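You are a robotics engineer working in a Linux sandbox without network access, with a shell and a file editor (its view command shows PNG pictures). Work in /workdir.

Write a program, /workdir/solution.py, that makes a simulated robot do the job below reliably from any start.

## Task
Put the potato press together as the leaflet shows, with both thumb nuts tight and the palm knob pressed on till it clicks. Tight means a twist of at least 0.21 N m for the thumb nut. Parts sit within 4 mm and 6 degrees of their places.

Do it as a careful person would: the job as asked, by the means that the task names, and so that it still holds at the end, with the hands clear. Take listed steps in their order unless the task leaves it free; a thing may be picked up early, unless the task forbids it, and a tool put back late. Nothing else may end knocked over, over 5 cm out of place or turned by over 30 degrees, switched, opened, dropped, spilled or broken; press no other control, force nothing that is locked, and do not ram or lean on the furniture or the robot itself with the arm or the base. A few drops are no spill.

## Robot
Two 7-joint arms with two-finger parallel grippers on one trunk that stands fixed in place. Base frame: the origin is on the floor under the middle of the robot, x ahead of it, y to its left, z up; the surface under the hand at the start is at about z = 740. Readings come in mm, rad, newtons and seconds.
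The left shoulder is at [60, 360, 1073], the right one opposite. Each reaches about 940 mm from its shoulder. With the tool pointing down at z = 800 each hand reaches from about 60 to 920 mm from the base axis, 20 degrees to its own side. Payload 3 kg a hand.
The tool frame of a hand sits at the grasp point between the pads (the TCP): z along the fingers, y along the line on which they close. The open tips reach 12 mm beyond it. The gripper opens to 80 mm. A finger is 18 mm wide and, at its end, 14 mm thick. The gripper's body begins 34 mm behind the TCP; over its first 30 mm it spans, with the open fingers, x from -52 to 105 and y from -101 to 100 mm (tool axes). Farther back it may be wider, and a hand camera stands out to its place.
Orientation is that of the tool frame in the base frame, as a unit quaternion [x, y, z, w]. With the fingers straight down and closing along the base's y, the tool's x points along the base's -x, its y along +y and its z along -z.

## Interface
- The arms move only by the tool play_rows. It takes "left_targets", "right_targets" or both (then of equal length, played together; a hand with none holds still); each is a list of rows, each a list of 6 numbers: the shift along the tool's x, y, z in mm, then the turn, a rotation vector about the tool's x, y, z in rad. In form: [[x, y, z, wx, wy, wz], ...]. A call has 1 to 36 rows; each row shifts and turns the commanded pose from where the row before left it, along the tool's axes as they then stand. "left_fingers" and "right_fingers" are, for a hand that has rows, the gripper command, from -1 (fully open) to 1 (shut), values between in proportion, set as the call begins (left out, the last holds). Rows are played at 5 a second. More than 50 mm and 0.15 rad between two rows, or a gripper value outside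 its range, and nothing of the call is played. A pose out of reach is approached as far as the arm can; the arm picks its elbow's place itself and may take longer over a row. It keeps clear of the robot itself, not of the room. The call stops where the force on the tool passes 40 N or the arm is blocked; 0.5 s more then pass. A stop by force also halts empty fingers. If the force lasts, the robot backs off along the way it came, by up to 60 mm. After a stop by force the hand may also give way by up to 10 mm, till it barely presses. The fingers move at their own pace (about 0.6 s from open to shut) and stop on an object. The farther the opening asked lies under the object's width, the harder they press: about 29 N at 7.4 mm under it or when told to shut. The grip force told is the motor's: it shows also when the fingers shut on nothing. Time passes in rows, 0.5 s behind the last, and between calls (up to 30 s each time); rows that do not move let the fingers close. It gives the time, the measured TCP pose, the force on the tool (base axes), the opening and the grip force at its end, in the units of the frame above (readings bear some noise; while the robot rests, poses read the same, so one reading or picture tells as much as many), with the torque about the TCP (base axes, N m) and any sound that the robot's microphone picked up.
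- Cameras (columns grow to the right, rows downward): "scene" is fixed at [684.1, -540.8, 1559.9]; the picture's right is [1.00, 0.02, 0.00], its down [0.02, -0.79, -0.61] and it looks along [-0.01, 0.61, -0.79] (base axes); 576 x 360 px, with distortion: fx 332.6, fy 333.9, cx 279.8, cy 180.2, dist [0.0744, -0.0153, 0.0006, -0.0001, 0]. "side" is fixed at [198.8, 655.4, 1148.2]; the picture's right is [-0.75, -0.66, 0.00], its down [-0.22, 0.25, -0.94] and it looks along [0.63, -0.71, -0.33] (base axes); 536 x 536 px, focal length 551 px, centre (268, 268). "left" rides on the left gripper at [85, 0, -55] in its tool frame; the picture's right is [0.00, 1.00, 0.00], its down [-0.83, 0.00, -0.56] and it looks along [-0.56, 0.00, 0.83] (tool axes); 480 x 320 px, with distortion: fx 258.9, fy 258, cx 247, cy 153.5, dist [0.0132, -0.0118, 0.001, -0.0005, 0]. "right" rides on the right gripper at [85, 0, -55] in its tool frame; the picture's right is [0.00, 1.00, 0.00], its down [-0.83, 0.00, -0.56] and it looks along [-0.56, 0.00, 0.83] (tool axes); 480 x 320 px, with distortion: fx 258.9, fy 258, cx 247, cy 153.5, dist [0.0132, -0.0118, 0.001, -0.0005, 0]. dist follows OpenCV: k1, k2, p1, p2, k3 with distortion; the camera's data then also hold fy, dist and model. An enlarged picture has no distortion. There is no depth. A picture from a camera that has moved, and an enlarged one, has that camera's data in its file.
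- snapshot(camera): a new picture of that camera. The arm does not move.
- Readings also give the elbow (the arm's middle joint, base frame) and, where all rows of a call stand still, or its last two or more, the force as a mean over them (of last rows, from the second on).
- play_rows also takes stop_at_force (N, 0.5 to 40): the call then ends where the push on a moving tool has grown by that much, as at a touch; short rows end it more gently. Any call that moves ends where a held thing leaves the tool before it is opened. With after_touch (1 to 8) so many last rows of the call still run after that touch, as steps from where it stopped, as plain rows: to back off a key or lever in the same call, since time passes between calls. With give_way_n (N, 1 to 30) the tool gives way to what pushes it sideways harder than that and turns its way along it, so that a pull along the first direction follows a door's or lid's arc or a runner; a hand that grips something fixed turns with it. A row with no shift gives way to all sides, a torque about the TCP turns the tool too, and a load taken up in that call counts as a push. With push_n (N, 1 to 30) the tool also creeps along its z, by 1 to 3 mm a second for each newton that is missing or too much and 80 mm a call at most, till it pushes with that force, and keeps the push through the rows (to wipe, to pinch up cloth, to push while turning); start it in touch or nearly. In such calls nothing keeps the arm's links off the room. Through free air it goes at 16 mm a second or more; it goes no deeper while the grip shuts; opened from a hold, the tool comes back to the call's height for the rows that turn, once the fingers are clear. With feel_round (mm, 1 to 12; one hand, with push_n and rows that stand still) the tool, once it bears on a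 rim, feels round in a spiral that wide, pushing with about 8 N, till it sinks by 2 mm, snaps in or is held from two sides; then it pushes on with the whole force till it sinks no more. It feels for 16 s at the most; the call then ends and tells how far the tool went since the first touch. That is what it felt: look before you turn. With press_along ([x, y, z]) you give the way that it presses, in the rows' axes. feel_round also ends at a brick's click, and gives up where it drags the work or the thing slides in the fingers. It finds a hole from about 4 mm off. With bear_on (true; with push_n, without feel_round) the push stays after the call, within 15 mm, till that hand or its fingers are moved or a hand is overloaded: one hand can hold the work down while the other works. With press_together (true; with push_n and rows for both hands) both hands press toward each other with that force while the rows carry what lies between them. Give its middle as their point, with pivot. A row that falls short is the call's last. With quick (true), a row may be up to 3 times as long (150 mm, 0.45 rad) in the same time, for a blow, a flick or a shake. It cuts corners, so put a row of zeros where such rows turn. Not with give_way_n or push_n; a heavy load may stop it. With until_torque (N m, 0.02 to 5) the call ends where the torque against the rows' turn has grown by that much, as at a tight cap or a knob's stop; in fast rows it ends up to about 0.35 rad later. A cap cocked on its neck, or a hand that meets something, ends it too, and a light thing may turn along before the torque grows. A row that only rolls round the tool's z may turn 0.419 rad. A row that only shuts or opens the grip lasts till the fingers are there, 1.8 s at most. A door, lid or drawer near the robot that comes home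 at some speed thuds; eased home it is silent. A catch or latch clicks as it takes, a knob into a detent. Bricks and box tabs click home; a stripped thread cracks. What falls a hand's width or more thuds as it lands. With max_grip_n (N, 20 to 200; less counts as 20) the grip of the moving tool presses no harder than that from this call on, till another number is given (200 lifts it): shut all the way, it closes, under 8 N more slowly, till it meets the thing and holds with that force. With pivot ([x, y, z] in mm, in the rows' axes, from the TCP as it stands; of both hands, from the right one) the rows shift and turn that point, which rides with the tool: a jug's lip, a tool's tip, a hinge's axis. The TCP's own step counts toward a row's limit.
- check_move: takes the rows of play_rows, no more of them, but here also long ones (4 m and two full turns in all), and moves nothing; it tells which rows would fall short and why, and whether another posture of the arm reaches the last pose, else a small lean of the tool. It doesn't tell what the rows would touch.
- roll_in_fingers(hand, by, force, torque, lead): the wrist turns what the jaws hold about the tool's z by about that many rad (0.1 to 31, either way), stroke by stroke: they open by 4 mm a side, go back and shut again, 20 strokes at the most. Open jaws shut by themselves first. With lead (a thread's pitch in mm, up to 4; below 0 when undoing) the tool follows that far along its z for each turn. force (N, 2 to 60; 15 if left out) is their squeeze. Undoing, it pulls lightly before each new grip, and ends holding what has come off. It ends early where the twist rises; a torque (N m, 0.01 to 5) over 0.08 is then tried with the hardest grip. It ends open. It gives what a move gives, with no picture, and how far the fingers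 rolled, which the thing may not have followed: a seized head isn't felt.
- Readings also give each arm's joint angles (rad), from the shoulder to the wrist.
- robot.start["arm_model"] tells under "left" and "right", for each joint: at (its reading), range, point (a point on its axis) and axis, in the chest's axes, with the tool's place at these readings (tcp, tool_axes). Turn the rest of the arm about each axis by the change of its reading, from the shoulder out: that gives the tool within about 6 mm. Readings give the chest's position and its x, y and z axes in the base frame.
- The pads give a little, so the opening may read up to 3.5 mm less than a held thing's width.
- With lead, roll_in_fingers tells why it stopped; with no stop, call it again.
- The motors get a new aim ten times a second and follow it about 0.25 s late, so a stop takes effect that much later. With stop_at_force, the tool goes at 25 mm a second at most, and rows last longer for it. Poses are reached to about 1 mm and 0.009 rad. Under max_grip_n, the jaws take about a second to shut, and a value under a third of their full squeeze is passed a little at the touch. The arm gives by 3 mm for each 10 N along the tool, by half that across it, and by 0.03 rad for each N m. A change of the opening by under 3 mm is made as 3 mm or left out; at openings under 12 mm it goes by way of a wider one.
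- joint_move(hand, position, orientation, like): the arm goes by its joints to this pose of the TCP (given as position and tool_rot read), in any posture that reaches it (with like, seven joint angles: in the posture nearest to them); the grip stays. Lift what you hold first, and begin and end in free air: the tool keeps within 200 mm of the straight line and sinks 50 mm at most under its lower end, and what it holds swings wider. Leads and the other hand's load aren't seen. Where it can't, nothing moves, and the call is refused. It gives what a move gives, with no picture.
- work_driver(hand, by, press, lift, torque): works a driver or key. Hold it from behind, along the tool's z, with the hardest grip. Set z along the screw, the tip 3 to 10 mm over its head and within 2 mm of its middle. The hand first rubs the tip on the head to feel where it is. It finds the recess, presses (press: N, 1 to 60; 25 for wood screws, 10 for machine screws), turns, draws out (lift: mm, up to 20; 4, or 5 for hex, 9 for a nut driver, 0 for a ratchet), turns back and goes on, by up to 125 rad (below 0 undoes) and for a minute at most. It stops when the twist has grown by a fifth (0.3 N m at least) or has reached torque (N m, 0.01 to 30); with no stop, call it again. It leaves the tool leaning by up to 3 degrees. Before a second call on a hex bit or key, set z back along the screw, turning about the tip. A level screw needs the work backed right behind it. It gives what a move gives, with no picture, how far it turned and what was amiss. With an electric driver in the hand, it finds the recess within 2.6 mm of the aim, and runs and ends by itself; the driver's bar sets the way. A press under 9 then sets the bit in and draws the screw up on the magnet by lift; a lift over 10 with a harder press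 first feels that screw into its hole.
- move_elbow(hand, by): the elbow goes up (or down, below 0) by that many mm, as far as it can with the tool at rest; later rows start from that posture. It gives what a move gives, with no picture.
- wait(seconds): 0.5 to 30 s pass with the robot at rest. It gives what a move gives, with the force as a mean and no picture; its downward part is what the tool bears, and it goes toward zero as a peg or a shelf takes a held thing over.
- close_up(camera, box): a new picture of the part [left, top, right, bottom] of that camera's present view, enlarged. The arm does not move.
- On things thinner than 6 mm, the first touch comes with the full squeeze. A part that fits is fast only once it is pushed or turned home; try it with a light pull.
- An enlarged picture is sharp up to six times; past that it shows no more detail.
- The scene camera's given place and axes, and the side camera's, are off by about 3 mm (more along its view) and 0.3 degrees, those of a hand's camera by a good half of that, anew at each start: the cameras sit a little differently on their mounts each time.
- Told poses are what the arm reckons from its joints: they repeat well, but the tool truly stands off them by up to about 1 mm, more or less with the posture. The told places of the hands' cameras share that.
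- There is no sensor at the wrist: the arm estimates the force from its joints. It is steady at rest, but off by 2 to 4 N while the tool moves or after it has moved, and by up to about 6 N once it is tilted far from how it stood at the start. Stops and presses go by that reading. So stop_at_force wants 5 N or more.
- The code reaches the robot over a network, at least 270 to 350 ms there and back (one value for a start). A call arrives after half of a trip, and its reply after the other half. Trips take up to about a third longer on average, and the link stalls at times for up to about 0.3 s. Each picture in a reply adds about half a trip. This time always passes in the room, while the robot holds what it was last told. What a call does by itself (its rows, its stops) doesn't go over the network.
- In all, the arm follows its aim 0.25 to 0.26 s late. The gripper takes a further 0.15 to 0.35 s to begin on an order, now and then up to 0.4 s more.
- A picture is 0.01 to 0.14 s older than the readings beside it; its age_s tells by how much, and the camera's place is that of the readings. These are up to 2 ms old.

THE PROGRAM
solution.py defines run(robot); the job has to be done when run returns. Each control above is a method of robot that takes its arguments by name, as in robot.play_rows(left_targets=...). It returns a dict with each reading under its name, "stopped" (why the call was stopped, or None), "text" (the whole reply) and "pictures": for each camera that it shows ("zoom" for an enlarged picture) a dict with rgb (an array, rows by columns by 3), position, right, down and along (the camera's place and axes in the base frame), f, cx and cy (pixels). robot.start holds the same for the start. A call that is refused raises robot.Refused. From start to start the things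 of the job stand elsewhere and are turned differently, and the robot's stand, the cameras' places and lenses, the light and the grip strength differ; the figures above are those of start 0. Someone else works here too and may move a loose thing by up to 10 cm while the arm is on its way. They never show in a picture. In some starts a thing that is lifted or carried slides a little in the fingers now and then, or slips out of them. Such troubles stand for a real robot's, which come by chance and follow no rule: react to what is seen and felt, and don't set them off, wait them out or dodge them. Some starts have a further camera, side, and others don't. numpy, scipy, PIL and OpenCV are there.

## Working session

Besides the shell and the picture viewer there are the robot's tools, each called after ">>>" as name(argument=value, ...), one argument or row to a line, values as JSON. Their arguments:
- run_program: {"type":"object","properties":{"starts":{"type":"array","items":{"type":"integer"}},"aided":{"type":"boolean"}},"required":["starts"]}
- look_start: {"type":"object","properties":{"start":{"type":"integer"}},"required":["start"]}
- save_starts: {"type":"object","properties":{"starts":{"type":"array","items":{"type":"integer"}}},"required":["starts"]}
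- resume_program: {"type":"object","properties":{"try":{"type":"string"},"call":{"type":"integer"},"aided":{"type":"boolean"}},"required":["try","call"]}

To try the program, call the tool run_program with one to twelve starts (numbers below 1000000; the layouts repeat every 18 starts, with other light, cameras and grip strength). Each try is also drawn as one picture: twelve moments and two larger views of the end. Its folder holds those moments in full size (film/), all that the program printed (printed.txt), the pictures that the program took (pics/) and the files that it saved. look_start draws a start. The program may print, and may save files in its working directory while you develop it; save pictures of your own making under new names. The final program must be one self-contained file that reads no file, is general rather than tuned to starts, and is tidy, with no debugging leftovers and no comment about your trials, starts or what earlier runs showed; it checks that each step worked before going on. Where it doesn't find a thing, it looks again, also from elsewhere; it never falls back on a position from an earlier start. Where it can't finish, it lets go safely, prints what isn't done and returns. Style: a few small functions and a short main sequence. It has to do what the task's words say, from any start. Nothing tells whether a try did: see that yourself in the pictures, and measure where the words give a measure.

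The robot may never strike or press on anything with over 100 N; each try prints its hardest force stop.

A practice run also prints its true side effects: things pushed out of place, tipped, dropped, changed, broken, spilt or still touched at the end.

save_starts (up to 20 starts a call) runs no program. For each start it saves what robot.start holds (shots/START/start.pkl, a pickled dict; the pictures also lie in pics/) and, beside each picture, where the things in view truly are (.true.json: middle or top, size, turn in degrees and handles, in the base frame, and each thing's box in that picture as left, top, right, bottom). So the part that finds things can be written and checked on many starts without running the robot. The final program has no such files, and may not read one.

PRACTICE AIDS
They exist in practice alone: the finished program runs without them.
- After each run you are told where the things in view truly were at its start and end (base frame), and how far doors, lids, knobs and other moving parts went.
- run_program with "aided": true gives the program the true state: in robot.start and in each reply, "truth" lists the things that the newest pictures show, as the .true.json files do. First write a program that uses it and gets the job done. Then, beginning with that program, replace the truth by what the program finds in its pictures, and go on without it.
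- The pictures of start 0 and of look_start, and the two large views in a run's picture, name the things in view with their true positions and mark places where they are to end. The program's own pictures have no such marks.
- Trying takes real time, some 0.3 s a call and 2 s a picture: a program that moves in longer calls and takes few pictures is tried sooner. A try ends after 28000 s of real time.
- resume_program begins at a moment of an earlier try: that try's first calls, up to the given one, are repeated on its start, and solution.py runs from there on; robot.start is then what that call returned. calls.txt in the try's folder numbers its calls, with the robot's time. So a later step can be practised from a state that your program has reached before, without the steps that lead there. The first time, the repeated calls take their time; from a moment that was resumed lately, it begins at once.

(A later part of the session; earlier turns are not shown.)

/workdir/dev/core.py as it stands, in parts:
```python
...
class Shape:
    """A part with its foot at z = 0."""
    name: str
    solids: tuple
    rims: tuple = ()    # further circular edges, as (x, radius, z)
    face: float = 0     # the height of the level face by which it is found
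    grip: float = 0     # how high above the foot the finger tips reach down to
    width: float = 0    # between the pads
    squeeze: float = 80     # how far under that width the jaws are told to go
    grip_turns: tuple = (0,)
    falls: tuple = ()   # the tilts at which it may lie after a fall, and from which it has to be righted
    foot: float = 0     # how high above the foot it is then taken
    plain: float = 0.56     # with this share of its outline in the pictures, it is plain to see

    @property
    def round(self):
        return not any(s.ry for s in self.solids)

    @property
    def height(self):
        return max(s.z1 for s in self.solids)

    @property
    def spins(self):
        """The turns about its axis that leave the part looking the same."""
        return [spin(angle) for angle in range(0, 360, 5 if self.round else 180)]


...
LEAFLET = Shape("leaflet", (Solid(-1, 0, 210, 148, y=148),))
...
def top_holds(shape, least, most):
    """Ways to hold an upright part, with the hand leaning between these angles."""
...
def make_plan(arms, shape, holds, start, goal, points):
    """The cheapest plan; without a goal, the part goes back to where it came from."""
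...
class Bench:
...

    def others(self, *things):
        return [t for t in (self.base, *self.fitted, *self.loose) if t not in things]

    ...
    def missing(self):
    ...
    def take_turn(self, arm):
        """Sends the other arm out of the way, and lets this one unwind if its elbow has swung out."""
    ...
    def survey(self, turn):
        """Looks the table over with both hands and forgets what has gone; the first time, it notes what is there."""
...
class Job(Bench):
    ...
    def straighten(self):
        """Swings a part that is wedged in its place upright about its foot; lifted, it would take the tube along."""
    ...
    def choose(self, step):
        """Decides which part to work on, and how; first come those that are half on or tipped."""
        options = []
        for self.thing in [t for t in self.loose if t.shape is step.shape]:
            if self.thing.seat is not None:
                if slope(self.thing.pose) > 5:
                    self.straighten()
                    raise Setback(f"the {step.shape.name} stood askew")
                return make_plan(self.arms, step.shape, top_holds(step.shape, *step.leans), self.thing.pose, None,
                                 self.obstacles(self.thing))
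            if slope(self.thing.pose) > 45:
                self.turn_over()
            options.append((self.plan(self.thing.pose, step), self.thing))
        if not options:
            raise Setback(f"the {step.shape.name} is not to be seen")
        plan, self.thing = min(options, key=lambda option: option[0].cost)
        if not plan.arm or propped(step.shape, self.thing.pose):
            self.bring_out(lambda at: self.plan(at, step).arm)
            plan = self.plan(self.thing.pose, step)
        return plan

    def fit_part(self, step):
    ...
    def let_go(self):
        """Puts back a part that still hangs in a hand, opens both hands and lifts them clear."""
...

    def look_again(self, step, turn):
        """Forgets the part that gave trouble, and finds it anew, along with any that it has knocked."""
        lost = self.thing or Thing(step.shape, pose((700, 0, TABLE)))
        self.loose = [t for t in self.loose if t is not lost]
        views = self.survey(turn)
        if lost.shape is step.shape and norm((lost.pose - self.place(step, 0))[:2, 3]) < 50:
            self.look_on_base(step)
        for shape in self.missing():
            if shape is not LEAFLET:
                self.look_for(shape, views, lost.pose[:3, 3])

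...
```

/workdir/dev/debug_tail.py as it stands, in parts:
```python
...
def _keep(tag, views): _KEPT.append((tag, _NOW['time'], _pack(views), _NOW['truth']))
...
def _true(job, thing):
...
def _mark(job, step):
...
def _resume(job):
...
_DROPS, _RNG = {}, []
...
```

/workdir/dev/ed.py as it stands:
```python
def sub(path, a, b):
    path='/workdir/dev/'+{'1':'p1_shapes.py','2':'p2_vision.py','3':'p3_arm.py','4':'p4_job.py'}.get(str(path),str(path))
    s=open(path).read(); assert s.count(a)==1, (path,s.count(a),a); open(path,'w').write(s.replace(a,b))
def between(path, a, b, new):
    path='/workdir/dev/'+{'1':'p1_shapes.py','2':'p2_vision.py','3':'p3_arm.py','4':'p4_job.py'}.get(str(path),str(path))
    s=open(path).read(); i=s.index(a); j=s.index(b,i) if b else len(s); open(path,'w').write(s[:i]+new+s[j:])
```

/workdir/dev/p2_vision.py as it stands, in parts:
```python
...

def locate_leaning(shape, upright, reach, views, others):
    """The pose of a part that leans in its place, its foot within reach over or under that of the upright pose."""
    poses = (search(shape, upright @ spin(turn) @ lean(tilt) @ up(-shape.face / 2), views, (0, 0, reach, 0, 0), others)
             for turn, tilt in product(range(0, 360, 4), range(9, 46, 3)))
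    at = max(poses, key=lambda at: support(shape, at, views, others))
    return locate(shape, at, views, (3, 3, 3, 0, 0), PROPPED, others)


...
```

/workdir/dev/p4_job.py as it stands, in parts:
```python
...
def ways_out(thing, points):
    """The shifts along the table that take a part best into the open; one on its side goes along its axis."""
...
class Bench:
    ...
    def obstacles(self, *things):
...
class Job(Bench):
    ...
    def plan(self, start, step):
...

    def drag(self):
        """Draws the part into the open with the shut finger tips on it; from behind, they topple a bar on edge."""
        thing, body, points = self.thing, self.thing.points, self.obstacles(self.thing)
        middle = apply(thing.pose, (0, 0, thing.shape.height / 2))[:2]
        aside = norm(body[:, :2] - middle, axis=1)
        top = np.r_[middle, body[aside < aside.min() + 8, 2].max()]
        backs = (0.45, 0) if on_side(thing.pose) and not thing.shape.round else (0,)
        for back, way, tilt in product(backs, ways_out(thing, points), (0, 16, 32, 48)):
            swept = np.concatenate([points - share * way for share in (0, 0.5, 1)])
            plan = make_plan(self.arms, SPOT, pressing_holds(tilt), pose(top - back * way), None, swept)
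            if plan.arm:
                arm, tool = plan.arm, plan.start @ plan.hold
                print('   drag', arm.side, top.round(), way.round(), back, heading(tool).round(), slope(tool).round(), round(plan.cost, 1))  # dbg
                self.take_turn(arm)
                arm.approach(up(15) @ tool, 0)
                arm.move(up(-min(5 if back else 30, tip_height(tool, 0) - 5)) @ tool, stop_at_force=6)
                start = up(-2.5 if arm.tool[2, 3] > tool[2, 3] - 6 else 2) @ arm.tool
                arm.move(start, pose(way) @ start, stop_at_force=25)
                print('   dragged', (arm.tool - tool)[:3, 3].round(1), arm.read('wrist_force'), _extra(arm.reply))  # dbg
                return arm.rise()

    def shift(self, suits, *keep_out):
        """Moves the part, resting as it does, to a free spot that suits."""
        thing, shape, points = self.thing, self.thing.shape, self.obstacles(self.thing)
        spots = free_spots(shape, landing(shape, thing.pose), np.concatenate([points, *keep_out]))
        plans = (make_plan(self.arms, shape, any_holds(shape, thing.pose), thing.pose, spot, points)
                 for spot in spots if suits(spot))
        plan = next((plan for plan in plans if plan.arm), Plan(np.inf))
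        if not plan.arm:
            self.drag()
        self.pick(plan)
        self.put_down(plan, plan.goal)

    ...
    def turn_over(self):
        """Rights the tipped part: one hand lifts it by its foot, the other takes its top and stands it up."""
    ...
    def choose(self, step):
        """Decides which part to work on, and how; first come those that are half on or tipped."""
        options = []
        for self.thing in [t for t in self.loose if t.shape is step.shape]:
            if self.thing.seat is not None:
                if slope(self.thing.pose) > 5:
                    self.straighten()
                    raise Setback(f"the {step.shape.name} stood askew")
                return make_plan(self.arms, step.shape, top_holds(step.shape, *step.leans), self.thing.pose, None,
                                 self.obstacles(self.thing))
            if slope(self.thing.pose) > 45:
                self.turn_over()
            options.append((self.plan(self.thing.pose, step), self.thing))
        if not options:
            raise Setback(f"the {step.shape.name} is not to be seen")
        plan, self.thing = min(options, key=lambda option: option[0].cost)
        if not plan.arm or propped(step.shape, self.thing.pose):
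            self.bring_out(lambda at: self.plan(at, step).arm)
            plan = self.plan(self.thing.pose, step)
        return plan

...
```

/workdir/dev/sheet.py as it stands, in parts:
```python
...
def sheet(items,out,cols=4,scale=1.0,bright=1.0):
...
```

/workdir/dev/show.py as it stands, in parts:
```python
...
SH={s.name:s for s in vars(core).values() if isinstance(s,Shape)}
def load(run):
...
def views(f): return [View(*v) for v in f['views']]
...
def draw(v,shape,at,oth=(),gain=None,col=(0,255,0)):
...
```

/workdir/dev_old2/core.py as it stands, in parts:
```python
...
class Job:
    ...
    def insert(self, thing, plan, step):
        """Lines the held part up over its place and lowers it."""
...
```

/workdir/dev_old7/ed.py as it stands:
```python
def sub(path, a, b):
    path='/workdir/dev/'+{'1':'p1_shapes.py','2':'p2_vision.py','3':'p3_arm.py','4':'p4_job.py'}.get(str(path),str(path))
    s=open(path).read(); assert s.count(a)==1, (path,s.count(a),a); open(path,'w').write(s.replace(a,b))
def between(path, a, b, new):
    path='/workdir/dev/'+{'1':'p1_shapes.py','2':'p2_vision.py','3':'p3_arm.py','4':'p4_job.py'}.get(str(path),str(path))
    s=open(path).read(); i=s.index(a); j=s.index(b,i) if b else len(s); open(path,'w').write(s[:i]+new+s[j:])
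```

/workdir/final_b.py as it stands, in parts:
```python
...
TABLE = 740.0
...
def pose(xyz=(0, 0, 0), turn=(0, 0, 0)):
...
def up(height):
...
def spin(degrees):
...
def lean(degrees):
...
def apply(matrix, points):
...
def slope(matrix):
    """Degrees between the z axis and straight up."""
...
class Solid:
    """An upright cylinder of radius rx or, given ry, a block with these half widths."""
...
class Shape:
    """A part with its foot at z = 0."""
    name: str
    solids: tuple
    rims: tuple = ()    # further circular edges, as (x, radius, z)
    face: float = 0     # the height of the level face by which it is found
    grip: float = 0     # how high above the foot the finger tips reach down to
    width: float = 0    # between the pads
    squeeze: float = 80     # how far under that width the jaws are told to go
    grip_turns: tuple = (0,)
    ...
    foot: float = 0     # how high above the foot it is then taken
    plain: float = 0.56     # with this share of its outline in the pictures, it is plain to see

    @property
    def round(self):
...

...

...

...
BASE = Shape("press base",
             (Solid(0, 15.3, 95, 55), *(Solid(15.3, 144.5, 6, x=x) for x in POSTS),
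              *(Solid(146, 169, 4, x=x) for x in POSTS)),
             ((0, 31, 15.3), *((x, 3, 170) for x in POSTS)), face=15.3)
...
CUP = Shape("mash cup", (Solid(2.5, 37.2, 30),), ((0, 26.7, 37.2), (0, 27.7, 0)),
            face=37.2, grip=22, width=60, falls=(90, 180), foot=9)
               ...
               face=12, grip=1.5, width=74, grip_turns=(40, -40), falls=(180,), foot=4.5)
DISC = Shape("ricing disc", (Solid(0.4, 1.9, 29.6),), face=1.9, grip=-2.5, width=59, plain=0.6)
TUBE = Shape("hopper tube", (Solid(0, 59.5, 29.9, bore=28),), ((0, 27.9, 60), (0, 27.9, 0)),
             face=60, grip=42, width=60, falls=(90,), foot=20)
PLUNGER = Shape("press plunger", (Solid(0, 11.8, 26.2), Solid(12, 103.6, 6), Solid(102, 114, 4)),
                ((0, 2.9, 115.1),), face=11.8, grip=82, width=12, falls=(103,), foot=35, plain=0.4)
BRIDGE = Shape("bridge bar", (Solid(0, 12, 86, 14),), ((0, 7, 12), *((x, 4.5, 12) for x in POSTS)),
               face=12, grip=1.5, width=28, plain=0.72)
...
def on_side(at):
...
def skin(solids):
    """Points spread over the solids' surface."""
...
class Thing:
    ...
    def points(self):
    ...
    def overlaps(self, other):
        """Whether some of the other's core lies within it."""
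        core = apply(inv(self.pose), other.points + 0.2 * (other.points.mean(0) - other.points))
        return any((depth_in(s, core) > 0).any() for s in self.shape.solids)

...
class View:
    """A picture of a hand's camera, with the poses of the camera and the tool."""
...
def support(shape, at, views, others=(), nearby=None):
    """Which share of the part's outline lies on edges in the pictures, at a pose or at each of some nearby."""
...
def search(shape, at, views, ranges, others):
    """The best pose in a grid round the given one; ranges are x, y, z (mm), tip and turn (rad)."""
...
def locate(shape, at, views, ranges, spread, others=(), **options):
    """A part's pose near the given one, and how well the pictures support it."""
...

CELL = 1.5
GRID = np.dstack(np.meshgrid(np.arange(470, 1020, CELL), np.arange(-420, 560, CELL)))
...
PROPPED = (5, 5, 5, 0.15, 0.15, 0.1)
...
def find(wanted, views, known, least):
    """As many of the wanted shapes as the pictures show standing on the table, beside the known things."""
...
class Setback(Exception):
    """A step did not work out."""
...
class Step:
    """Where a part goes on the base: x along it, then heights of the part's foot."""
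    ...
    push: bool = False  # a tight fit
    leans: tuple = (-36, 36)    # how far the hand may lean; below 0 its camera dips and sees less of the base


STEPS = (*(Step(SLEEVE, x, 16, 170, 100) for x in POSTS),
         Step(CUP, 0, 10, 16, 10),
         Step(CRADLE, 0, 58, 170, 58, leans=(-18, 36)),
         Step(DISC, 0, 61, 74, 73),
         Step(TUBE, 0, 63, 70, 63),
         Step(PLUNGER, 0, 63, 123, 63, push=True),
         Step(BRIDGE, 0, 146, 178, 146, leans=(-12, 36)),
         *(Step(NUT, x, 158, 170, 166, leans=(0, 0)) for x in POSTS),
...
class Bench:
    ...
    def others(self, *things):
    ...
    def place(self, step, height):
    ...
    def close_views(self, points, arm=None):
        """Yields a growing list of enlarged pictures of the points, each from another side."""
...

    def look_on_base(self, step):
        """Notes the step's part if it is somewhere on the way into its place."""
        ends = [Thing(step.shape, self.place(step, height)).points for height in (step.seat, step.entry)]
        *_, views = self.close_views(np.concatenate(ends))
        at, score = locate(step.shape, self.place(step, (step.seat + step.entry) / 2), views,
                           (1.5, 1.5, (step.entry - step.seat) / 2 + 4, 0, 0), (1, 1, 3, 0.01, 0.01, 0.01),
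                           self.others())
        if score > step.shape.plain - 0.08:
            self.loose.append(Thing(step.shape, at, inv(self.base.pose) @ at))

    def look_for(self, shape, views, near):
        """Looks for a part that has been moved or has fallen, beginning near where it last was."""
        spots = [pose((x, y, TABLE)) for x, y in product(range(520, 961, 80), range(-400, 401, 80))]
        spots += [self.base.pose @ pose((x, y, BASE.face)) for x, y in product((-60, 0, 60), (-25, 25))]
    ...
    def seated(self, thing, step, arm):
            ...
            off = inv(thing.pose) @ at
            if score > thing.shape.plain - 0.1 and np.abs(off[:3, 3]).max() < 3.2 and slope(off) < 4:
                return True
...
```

```bash
cd /workdir && rm -rf dev_old8 && cp -r dev dev_old8 && cd dev && python3 - <<'E'
from ed import *
sub(1,'''        core = apply(inv(self.pose), other.points + 0.2 * (other.points.mean(0) - other.points))
''','''        skins = [skin([s]) for s in other.shape.solids]
        core = apply(inv(self.pose) @ other.pose, np.concatenate([0.8 * p + 0.2 * p.mean(0) for p in skins]))
''')
between(2,'def locate_leaning(','CELL = 1.5','''def locate_about(shape, seat, depth, views, others):
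    """The best pose for a part on the way into a seat that deep: upright, leaning, or off its middle at the mouth."""
    middle, along = seat @ up(depth / 2), (0, 0, depth / 2 + 4, 0, 0)
    leaning = [search(shape, middle @ spin(turn) @ lean(tilt) @ up(-shape.face / 2 * (shape is PLUNGER)),
                      views, along, others) for turn, tilt in product(range(0, 360, 5), range(9, 46, 4))]
    leaning.sort(key=lambda at: -support(shape, at, views, others))
    at, score = locate(shape, middle, views, (1.5, 1.5, *along[2:]), (1, 1, 3, 0.01, 0.01, 0.01), others)
    finds = [(at, score + 0.03), locate(shape, seat @ up(depth - 2), views, (40, 40, 3, 0, 0.2), PROPPED, others),
             *(locate(shape, at, views, (3, 3, 3, 0.05, 0.05), PROPPED, others) for at in leaning[:5])]
    print('   about', [((inv(seat) @ a)[:3, 3].round().tolist(), round(slope(a)), round(float(s), 2)) for a, s in finds])  # dbg
    return max(finds, key=lambda find: find[1])


''')
between(4,'    def look_on_base(self, step):','    def look_for(self','''    def look_on_base(self, step):
        """Notes the step's part if it is somewhere on the way into its place."""
        shape, seat = step.shape, self.place(step, step.seat)
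        *_, views = self.close_views(np.concatenate([Thing(shape, self.place(step, height)).points
                                                     for height in (step.seat, step.entry)]))
        at, score = locate_about(shape, seat, step.entry - step.seat, views, self.others())
        print('   on base', (inv(self.base.pose) @ at)[:3, 3].round(1), slope(at).round(), score.round(2), _true(self, Thing(step.shape, at)))  # dbg
        _keep('base', views)  # dbg
        begun = norm((at - seat)[:2, 3]) < 8 if step.push else norm((at - seat)[:2, 3]) < 3.2 and slope(at) < 4
        if score > step.shown:
            self.loose.append(Thing(shape, at, inv(self.base.pose) @ at if begun else None))

''')
sub(4,'''sees less of the base
''','''sees less of the base
    shown: float = 0.5  # at least this share of its outline shows when it is on the base
''')
sub(4,'Step(CUP, 0, 10, 16, 10),','Step(CUP, 0, 10, 16, 10, shown=0.72),')
sub(4,'Step(DISC, 0, 61, 74, 73),','Step(DISC, 0, 61, 74, 73, shown=0.72),')
sub(4,'Step(TUBE, 0, 63, 70, 63),','Step(TUBE, 0, 63, 70, 63, shown=0.62),')
sub(4,'Step(PLUNGER, 0, 63, 123, 63, push=True),','Step(PLUNGER, 0, 63, 123, 63, push=True, shown=0.39),')
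sub(4,'leans=(-12, 36)),','leans=(-12, 36), shown=0.62),')
sub(4,'if score > thing.shape.plain - 0.1 and np.abs','if score > step.shown and np.abs')
E
cd .. && dev/build.sh final && cp final_b.py solution.py && cat > /tmp/t2.py <<'E'
import sys,time,os; sys.path.insert(0,'/workdir/dev')
from show import *
for run,k in [a.split(':') for a in sys.argv[1:]]:
    F=load(run); f=F[int(k)]; sh=SH[f['shape']]; oth=others(f); vs=views(f)
    base=[t for t in oth if t.shape is BASE][0].pose
    step=min((s for s in STEPS if s.shape is sh),key=lambda s:norm((base@pose((s.x,0,0))-f['start'])[:2,3]))
    seat=base@pose((step.x,0,step.seat)); t=time.time()
    at,s=locate_about(sh,seat,step.entry-step.seat,vs,oth)
    print(run,k,sh.name,'mid',apply(at,(0,0,sh.height/2)).round(),'tilt',slope(at).round(),'score',round(float(s),2),'need',step.shown,'t',round(time.time()-t),flush=True)
E
(python3 /tmp/t2.py 039_start19:29 039_start25:49 039_start20:71 039_start26:35 039_start24:48 039_start26:41 > /tmp/o1 &
python3 /tmp/t2.py 039_start35:41 039_start35:66 039_start35:76 039_start35:90 039_start25:11 039_start23:5 > /tmp/o2; wait); cat /tmp/o1 /tmp/o2
cat > /tmp/t3.py <<'E'
import sys,os; sys.path.insert(0,'/workdir/dev')
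from show import *
for run in ('039_start26','039_start35','039_start20','031_start82','031_start83','031_start85','031_start86'):
    d=f'/workdir/runs/{run}'; K=pickle.load(open(d+'/kept.pkl','rb')); S=pickle.load(open(d+'/states.pkl','rb'))
    base=S[-1]['base']; oth=[Thing(BASE,base)]+[Thing(s.shape,base@pose((s.x,0,s.seat))) for s in STEPS[:5]]
    print(run,[(round(k[1]),round(float(support(TUBE,base@up(63),[View(*v) for v in k[2]],oth)),2)) for k in K])
E
python3 /tmp/t3.py
```

```text
039_start35 41 press plunger mid [764. -33. 871.] tilt 28.0 score 0.52 need 0.39 t 22
039_start35 66 press plunger mid [764. -34. 872.] tilt 28.0 score 0.54 need 0.39 t 22
039_start35 76 press plunger mid [755. -12. 871.] tilt 1.0 score 0.56 need 0.39 t 23
039_start26 [(80, -0.01), (400, 0.43), (514, 0.12), (795, 0.13), (1037, 0.03), (1368, 0.12)]
039_start35 [(76, -0.02), (414, 0.51), (825, 0.53), (942, 0.55), (1058, 0.48), (1209, 0.38)]
039_start20 [(77, -0.01), (165, 0.04), (256, -0.05), (454, 0.01), (942, 0.01), (1219, 0.01), (1489, 0.04), (1806, 0.01)]
031_start82 [(80, -0.03), (358, 0.05), (448, 0.08), (753, 0.08), (1021, 0.36), (1105, 0.41), (1416, 0.35), (1836, 0.39), (1971, 0.37)]
031_start83 [(81, 0.01), (360, 0.08), (668, 0.12), (993, 0.07), (1278, 0.1), (1590, 0.12), (1946, 0.08), (2092, 0.08), (2351, 0.34), (2438, 0.36)]
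031_start85 [(79, -0.02), (255, -0.02), (1156, 0.4)]
031_start86 [(75, -0.01), (168, -0.03), (289, -0.01), (957, 0.42)]Traceback (most recent call last):
  File "/tmp/t2.py", line 8, in <module>
    at,s=locate_about(sh,seat,step.entry-step.seat,vs,oth)
         ~~~~~~~~~~~~^^^^^^^^^^^^^^^^^^^^^^^^^^^^^^^^^^^^^
  File "/workdir/dev/core.py", line 478, in locate_about
    finds = [(at, score + 0.03), locate(shape, seat @ up(depth - 2), views, (40, 40, 3, 0, 0.2), PROPPED, others),
                                 ~~~~~~^^^^^^^^^^^^^^^^^^^^^^^^^^^^^^^^^^^^^^^^^^^^^^^^^^^^^^^^^^^^^^^^^^^^^^^^^^
  File "/workdir/dev/core.py", line 460, in locate
    at = fit(shape, search(shape, at, views, ranges, others), views, spread, others, **options)[0]
                    ~~~~~~^^^^^^^^^^^^^^^^^^^^^^^^^^^^^^^^^^
  File "/workdir/dev/core.py", line 412, in search
    scores = support(shape, frame @ turned, views, others, poses)
  File "/workdir/dev/core.py", line 390, in support
    total += (sample(view.field, pixels) * doubled).sum(-1) @ lengths
              ~~~~~~^^^^^^^^^^^^^^^^^^^^
  File "/workdir/dev/core.py", line 306, in sample
    return cv2.remap(image, flat, None, mode).reshape(*pixels.shape[:-1], -1)
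           ~~~~~~~~~^^^^^^^^^^^^^^^^^^^^^^^^^
cv2.error: OpenCV(4.12.0) /io/opencv/modules/imgproc/src/imgwarp.cpp:1713: error: (-215:Assertion failed) dst.cols < SHRT_MAX && dst.rows < SHRT_MAX && src.cols < SHRT_MAX && src.rows < SHRT_MAX in function 'remap'

Traceback (most recent call last):
  File "/tmp/t2.py", line 8, in <module>
    at,s=locate_about(sh,seat,step.entry-step.seat,vs,oth)
         ~~~~~~~~~~~~^^^^^^^^^^^^^^^^^^^^^^^^^^^^^^^^^^^^^
  File "/workdir/dev/core.py", line 478, in locate_about
    finds = [(at, score + 0.03), locate(shape, seat @ up(depth - 2), views, (40, 40, 3, 0, 0.2), PROPPED, others),
                                 ~~~~~~^^^^^^^^^^^^^^^^^^^^^^^^^^^^^^^^^^^^^^^^^^^^^^^^^^^^^^^^^^^^^^^^^^^^^^^^^^
  File "/workdir/dev/core.py", line 460, in locate
    at = fit(shape, search(shape, at, views, ranges, others), views, spread, others, **options)[0]
                    ~~~~~~^^^^^^^^^^^^^^^^^^^^^^^^^^^^^^^^^^
  File "/workdir/dev/core.py", line 412, in search
    scores = support(shape, frame @ turned, views, others, poses)
  File "/workdir/dev/core.py", line 390, in support
    total += (sample(view.field, pixels) * doubled).sum(-1) @ lengths
              ~~~~~~^^^^^^^^^^^^^^^^^^^^
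  File "/workdir/dev/core.py", line 306, in sample
    return cv2.remap(image, flat, None, mode).reshape(*pixels.shape[:-1], -1)
           ~~~~~~~~~^^^^^^^^^^^^^^^^^^^^^^^^^
cv2.error: OpenCV(4.12.0) /io/opencv/modules/imgproc/src/imgwarp.cpp:1713: error: (-215:Assertion failed) dst.cols < SHRT_MAX && dst.rows < SHRT_MAX && src.cols < SHRT_MAX && src.rows < SHRT_MAX in function 'remap'
```

```bash
cd /workdir/dev && python3 - <<'E'
from ed import *
sub(2,'(40, 40, 3, 0, 0.2)','(40, 40, 0, 0, 0.2)')
E
cd .. && dev/build.sh final && cp final_b.py solution.py
(python3 /tmp/t2.py 039_start19:29 039_start25:49 039_start20:71 039_start26:35 039_start24:48 039_start26:41 > /tmp/o1 2>&1 &
python3 /tmp/t2.py  039_start35:90 039_start25:11 039_start23:5 039_start24:5 039_start20:8 039_start19:36 > /tmp/o2 2>&1; wait); cat /tmp/o1 /tmp/o2
```

```text
039_start19 29 ricing disc mid [746.  -6. 811.] tilt 0.0 score 0.95 need 0.72 t 15
039_start25 49 ricing disc mid [751. 102. 811.] tilt 1.0 score 0.96 need 0.72 t 16
039_start20 71 hopper tube mid [777. -41. 839.] tilt 2.0 score 0.71 need 0.62 t 23
039_start26 35 hopper tube mid [766. -26. 834.] tilt 0.0 score 0.53 need 0.62 t 23
039_start24 48 hopper tube mid [765.  -7. 833.] tilt 0.0 score 0.81 need 0.62 t 19
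039_start26 41 press plunger mid [738. -35. 844.] tilt 37.0 score 0.31 need 0.39 t 21
039_start35 90 thumb nut mid [758. -83. 914.] tilt 45.0 score 0.22 need 0.5 t 20
039_start25 11 spacer sleeve mid [746. 140. 781.] tilt 21.0 score 0.21 need 0.5 t 18
039_start23 5 spacer sleeve mid [ 764. -100.  779.] tilt 21.0 score 0.61 need 0.5 t 17
039_start24 5 spacer sleeve mid [756. -87. 911.] tilt 46.0 score 0.23 need 0.5 t 18
039_start20 8 spacer sleeve mid [ 756. -123.  891.] tilt 36.0 score 0.26 need 0.5 t 16
039_start19 36 ricing disc mid [745.  -7. 811.] tilt 0.0 score 0.93 need 0.72 t 13
```

```bash
cd /workdir && cat > /tmp/t4.py <<'E'
import sys,time,os; sys.path.insert(0,'/workdir/dev')
from show import *
f=load('039_start26')[35]; oth=others(f); vs=views(f); base=oth[0].pose; seat=base@up(63)
r=[]
for turn in range(0,360,10):
    at=pose((767,-21,839))@spin(turn)@lean(12)@up(-30)
    at,s=locate(TUBE,at,vs,(3,3,3,0,0),PROPPED,oth); r.append((float(s),turn,at))
r.sort(key=lambda e:-e[0])
for s,t,at in r[:4]: print(round(s,2),t,(inv(seat)@at)[:3,3].round(1),slope(at).round(1))
sheet([('',draw(v,TUBE,r[0][2],oth)) for v in vs],'/workdir/pics/a.png',3,1)
E
python3 /tmp/t4.py
```

```text
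0.74 250 [11.3 -6.5  6.4] 12.5
0.73 240 [11.3 -6.5  6.4] 12.5
0.73 230 [11.3 -6.5  6.4] 12.5
0.66 260 [11.5 -5.1  6.3] 12.0
```

View /workdir/pics/a.png

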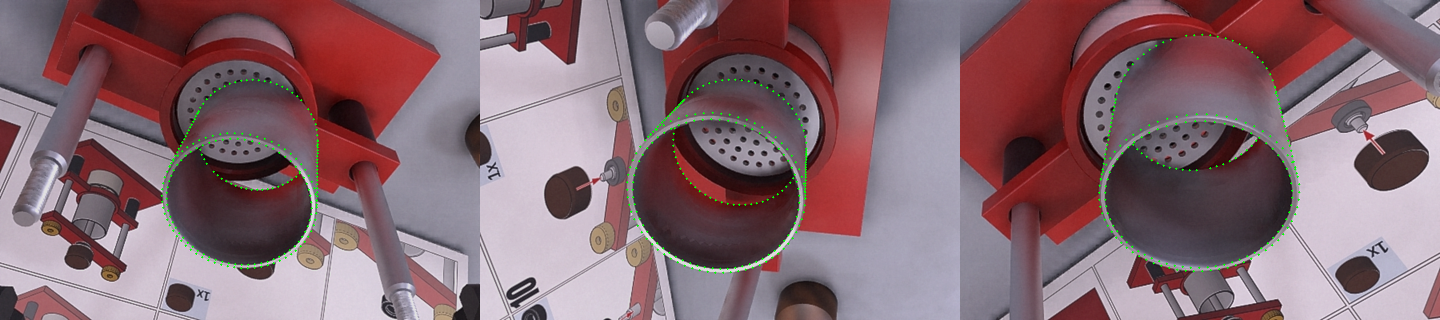

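```bash
cd /workdir/dev && python3 - <<'E'
from ed import *
between(2,'def locate_about(','CELL = 1.5','''def locate_about(shape, seat, depth, views, others):
    """The best pose for a part on the way into a seat that deep: upright, askew, or off its middle at the mouth."""
    middle, along, aside = seat @ up(depth / 2), depth / 2 + 4, 4 if shape is PLUNGER else 20
    askew = sorted((search(shape, middle @ spin(turn) @ lean(tilt), views, (aside, 0, along, 0, 0), others)
                    for turn, tilt in product(range(0, 360, 5), shape.askew)),
                   key=lambda at: -support(shape, at, views, others))
    at, score = locate(shape, middle, views, (1.5, 1.5, along, 0, 0), (1, 1, 3, 0.01, 0.01, 0.01), others)
    finds = [(at, score + 0.03), locate(shape, seat @ up(depth - 2), views, (40, 40, 0, 0, 0.2), PROPPED, others),
             *(locate(shape, at, views, (3, 3, 3, 0.05, 0.05), PROPPED, others) for at in askew[:5])]
    print('   about', [((inv(seat) @ a)[:3, 3].round().tolist(), round(slope(a)), round(float(s), 2)) for a, s in finds[:4]])  # dbg
    return max(finds, key=lambda find: find[1])


''')
sub(1,'''    plain: float = 0.56 ''','''    askew: tuple = ()   # the tilts at which it may stick in its place
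    plain: float = 0.56 ''')
sub(1,'''DISC = Shape("ricing disc", (Solid(0.4, 1.9, 29.6),), face=1.9, grip=-2.5, width=59, plain=0.6)''',
'''DISC = Shape("ricing disc", (Solid(0.4, 1.9, 29.6),), face=1.9, grip=-2.5, width=59, askew=(6, 10, 14), plain=0.6)''')
sub(1,'face=60, grip=42, width=60, falls=(90,), foot=20)','face=60, grip=42, width=60, falls=(90,), foot=20, askew=(6, 10, 14))')
sub(1,'''((0, 2.9, 115.1),), face=11.8, grip=82, width=12, falls=(103,), foot=35, plain=0.4)''',
'''((0, 2.9, 115.1),), face=11.8, grip=82, width=12, falls=(103,), foot=35,
                askew=tuple(range(9, 46, 4)), plain=0.4)''')

between(4,'    def drag(self):','            swept = np','''    def drag(self, ways, backs):
        """Draws the part one of these ways with the shut finger tips on it, a share of the way behind its middle."""
        thing, body, points = self.thing, self.thing.points, self.obstacles(self.thing)
        middle = apply(thing.pose, (0, 0, thing.shape.height / 2))[:2]
        aside = norm(body[:, :2] - middle, axis=1)
        top = np.r_[middle, body[aside < aside.min() + 8, 2].max() + 2 * (thing.shape is DISC)]
        for back, way, tilt in product(backs, ways, (0, 16, 32, 48)):
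''')
sub(4,'''        if not plan.arm:
            self.drag()
''','''        if not plan.arm:    # pressed from behind, a bar on its edge topples
            self.drag(ways_out(thing, points), (0.45, 0) if on_side(thing.pose) and not shape.round else (0,))
''')
sub(4,'''            if slope(self.thing.pose) > 45:
                self.turn_over()
''','''            if step.shape is DISC and self.thing.pose[2, 3] > TABLE + step.seat:
                way = (self.place(step, 0) - self.thing.pose)[:3, 3] * (1, 1, 0)
                self.drag([way], [min(20, 34 - norm(way)) / norm(way)])
                raise Setback("the ricing disc lay beside its seat")
            if slope(self.thing.pose) > 45:
                self.turn_over()
''')
E
cd .. && dev/build.sh final && cp final_b.py solution.py
(python3 /tmp/t2.py 039_start19:29 039_start20:71 039_start26:35 039_start24:48  039_start23:5 > /tmp/o1 2>&1 &
python3 /tmp/t2.py  039_start35:41 039_start35:66 039_start35:76 039_start26:41 > /tmp/o2 2>&1; wait); cat /tmp/o1 /tmp/o2; sed -n '/def drag/,/def shift/p' dev/p4_job.py
```

```text
039_start19 29 ricing disc mid [746.  -6. 811.] tilt 0.0 score 0.95 need 0.72 t 10
039_start20 71 hopper tube mid [777. -41. 839.] tilt 2.0 score 0.72 need 0.62 t 10
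039_start26 35 hopper tube mid [769. -21. 839.] tilt 12.0 score 0.74 need 0.62 t 11
039_start24 48 hopper tube mid [765.  -7. 833.] tilt 0.0 score 0.81 need 0.62 t 11
039_start23 5 spacer sleeve mid [ 770. -110.  906.] tilt 0.0 score 0.15 need 0.5 t 0
039_start35 41 press plunger mid [764. -34. 872.] tilt 28.0 score 0.52 need 0.39 t 26
039_start35 66 press plunger mid [764. -34. 872.] tilt 28.0 score 0.54 need 0.39 t 29
039_start35 76 press plunger mid [755. -12. 871.] tilt 1.0 score 0.56 need 0.39 t 31
039_start26 41 press plunger mid [751. -59. 860.] tilt 33.0 score 0.32 need 0.39 t 30
    def drag(self, ways, backs):
        """Draws the part one of these ways with the shut finger tips on it, a share of the way behind its middle."""
        thing, body, points = self.thing, self.thing.points, self.obstacles(self.thing)
        middle = apply(thing.pose, (0, 0, thing.shape.height / 2))[:2]
        aside = norm(body[:, :2] - middle, axis=1)
        top = np.r_[middle, body[aside < aside.min() + 8, 2].max() + 2 * (thing.shape is DISC)]
        for back, way, tilt in product(backs, ways, (0, 16, 32, 48)):
            swept = np.concatenate([points - share * way for share in (0, 0.5, 1)])
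            plan = make_plan(self.arms, SPOT, pressing_holds(tilt), pose(top - back * way), None, swept)
            if plan.arm:
                arm, tool = plan.arm, plan.start @ plan.hold
                print('   drag', arm.side, top.round(), way.round(), back, heading(tool).round(), slope(tool).round(), round(plan.cost, 1))  # dbg
                self.take_turn(arm)
                arm.approach(up(15) @ tool, 0)
                arm.move(up(-min(5 if back else 30, tip_height(tool, 0) - 5)) @ tool, stop_at_force=6)
                start = up(-2.5 if arm.tool[2, 3] > tool[2, 3] - 6 else 2) @ arm.tool
                arm.move(start, pose(way) @ start, stop_at_force=25)
                print('   dragged', (arm.tool - tool)[:3, 3].round(1), arm.read('wrist_force'), _extra(arm.reply))  # dbg
                return arm.rise()

    def shift(self, suits, *keep_out):
```

```bash
cd /workdir/dev && python3 - <<'E'
from ed import *
between(4,'''        options = []
        for self.thing in''','''            if slope(self.thing.pose) > 45:
                self.turn_over()''','''        options = []
        for self.thing in [t for t in self.loose if t.shape is step.shape]:
            if step.shape is DISC and self.thing.pose[2, 3] > TABLE + step.seat + 2.5:
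                way = (self.place(step, 0) - self.thing.pose)[:3, 3] * (1, 1, 0)
                self.drag([way], [min(20, 34 - norm(way)) / norm(way)])    # pressed where the cradle bears it
                raise Setback("the ricing disc lay beside its seat")
            if self.thing.seat is not None and slope(self.thing.pose) > 5:
                self.straighten()
                raise Setback(f"the {step.shape.name} stood askew")
            if self.thing.seat is not None:
                return make_plan(self.arms, step.shape, top_holds(step.shape, *step.leans), self.thing.pose, None,
                                 self.obstacles(self.thing))
''')
between(4,'    def look_again(self, step, turn):',None,'''    def look_again(self, turn):
        """Forgets the part that gave trouble, and finds it anew, along with any that it has knocked."""
        step = self.steps_left[0]
        lost = self.thing or Thing(step.shape, pose((700, 0, TABLE)))
        self.loose = [t for t in self.loose if t is not lost]
        views = self.survey(turn)
        if step.shape is PLUNGER and support(TUBE, self.fitted[-1].pose, views, self.others(self.fitted[-1])) < 0.23:
            self.fitted.pop()   # nothing holds the tube in yet
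        elif lost.shape is step.shape and norm((lost.pose - self.place(step, 0))[:2, 3]) < 70:
            self.look_on_base(step)
        for shape in self.missing():
            if shape is not LEAFLET:
                self.look_for(shape, views, lost.pose[:3, 3])

    def fit_next(self):
        """Fits the next part, with new looks and tries after setbacks; tells whether it is on."""
        for attempt, turn in enumerate((0, *(0, 35, -35) * 3)):
            try:
                if attempt:
                    self.look_again(turn)
                elif not self.base:
                    self.survey(turn)
                self.fit_part(self.steps_left[0])
                return True
            except (Setback, self.robot.Refused) as trouble:
                print(trouble)
                _trouble(self)  # dbg
                self.let_go()
        return False


def run(robot):
    job = Job(robot)
    _resume(job)  # dbg
    while job.steps_left:
        _mark(job, job.steps_left[0])  # dbg
        if not job.fit_next():
            break
    with suppress(Setback, robot.Refused):
        job.take_turn(None)
    left = ", ".join(step.shape.name for step in job.steps_left)
    print(f"Not fitted: {left}." if left else "The potato press is put together.")
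''')
sub(4,'''    def others(self, *things):''','''    @property
    def steps_left(self):
        return STEPS[len(self.fitted):]

    def others(self, *things):''')
E
cd .. && dev/build.sh && cat >> solution.py <<'E'
_DROPS.update(all=0, sleeve=0.15, disc=0.75, tube=0.6, plunger=0.75, rows=(-5,-2))
_UNTIL = 8
_t0, _nt = _trouble, {}
def _trouble(job):
    _t0(job); k = len(job.fitted); _nt[k] = _nt.get(k, 0) + 1
    if _nt[k] > 5: raise SystemError('enough')
E
awk 'length>120' dev/core.py; python3 -m pyflakes dev/core.py 2>&1 | head
```

```text
python3.13: No module named pyflakes
```

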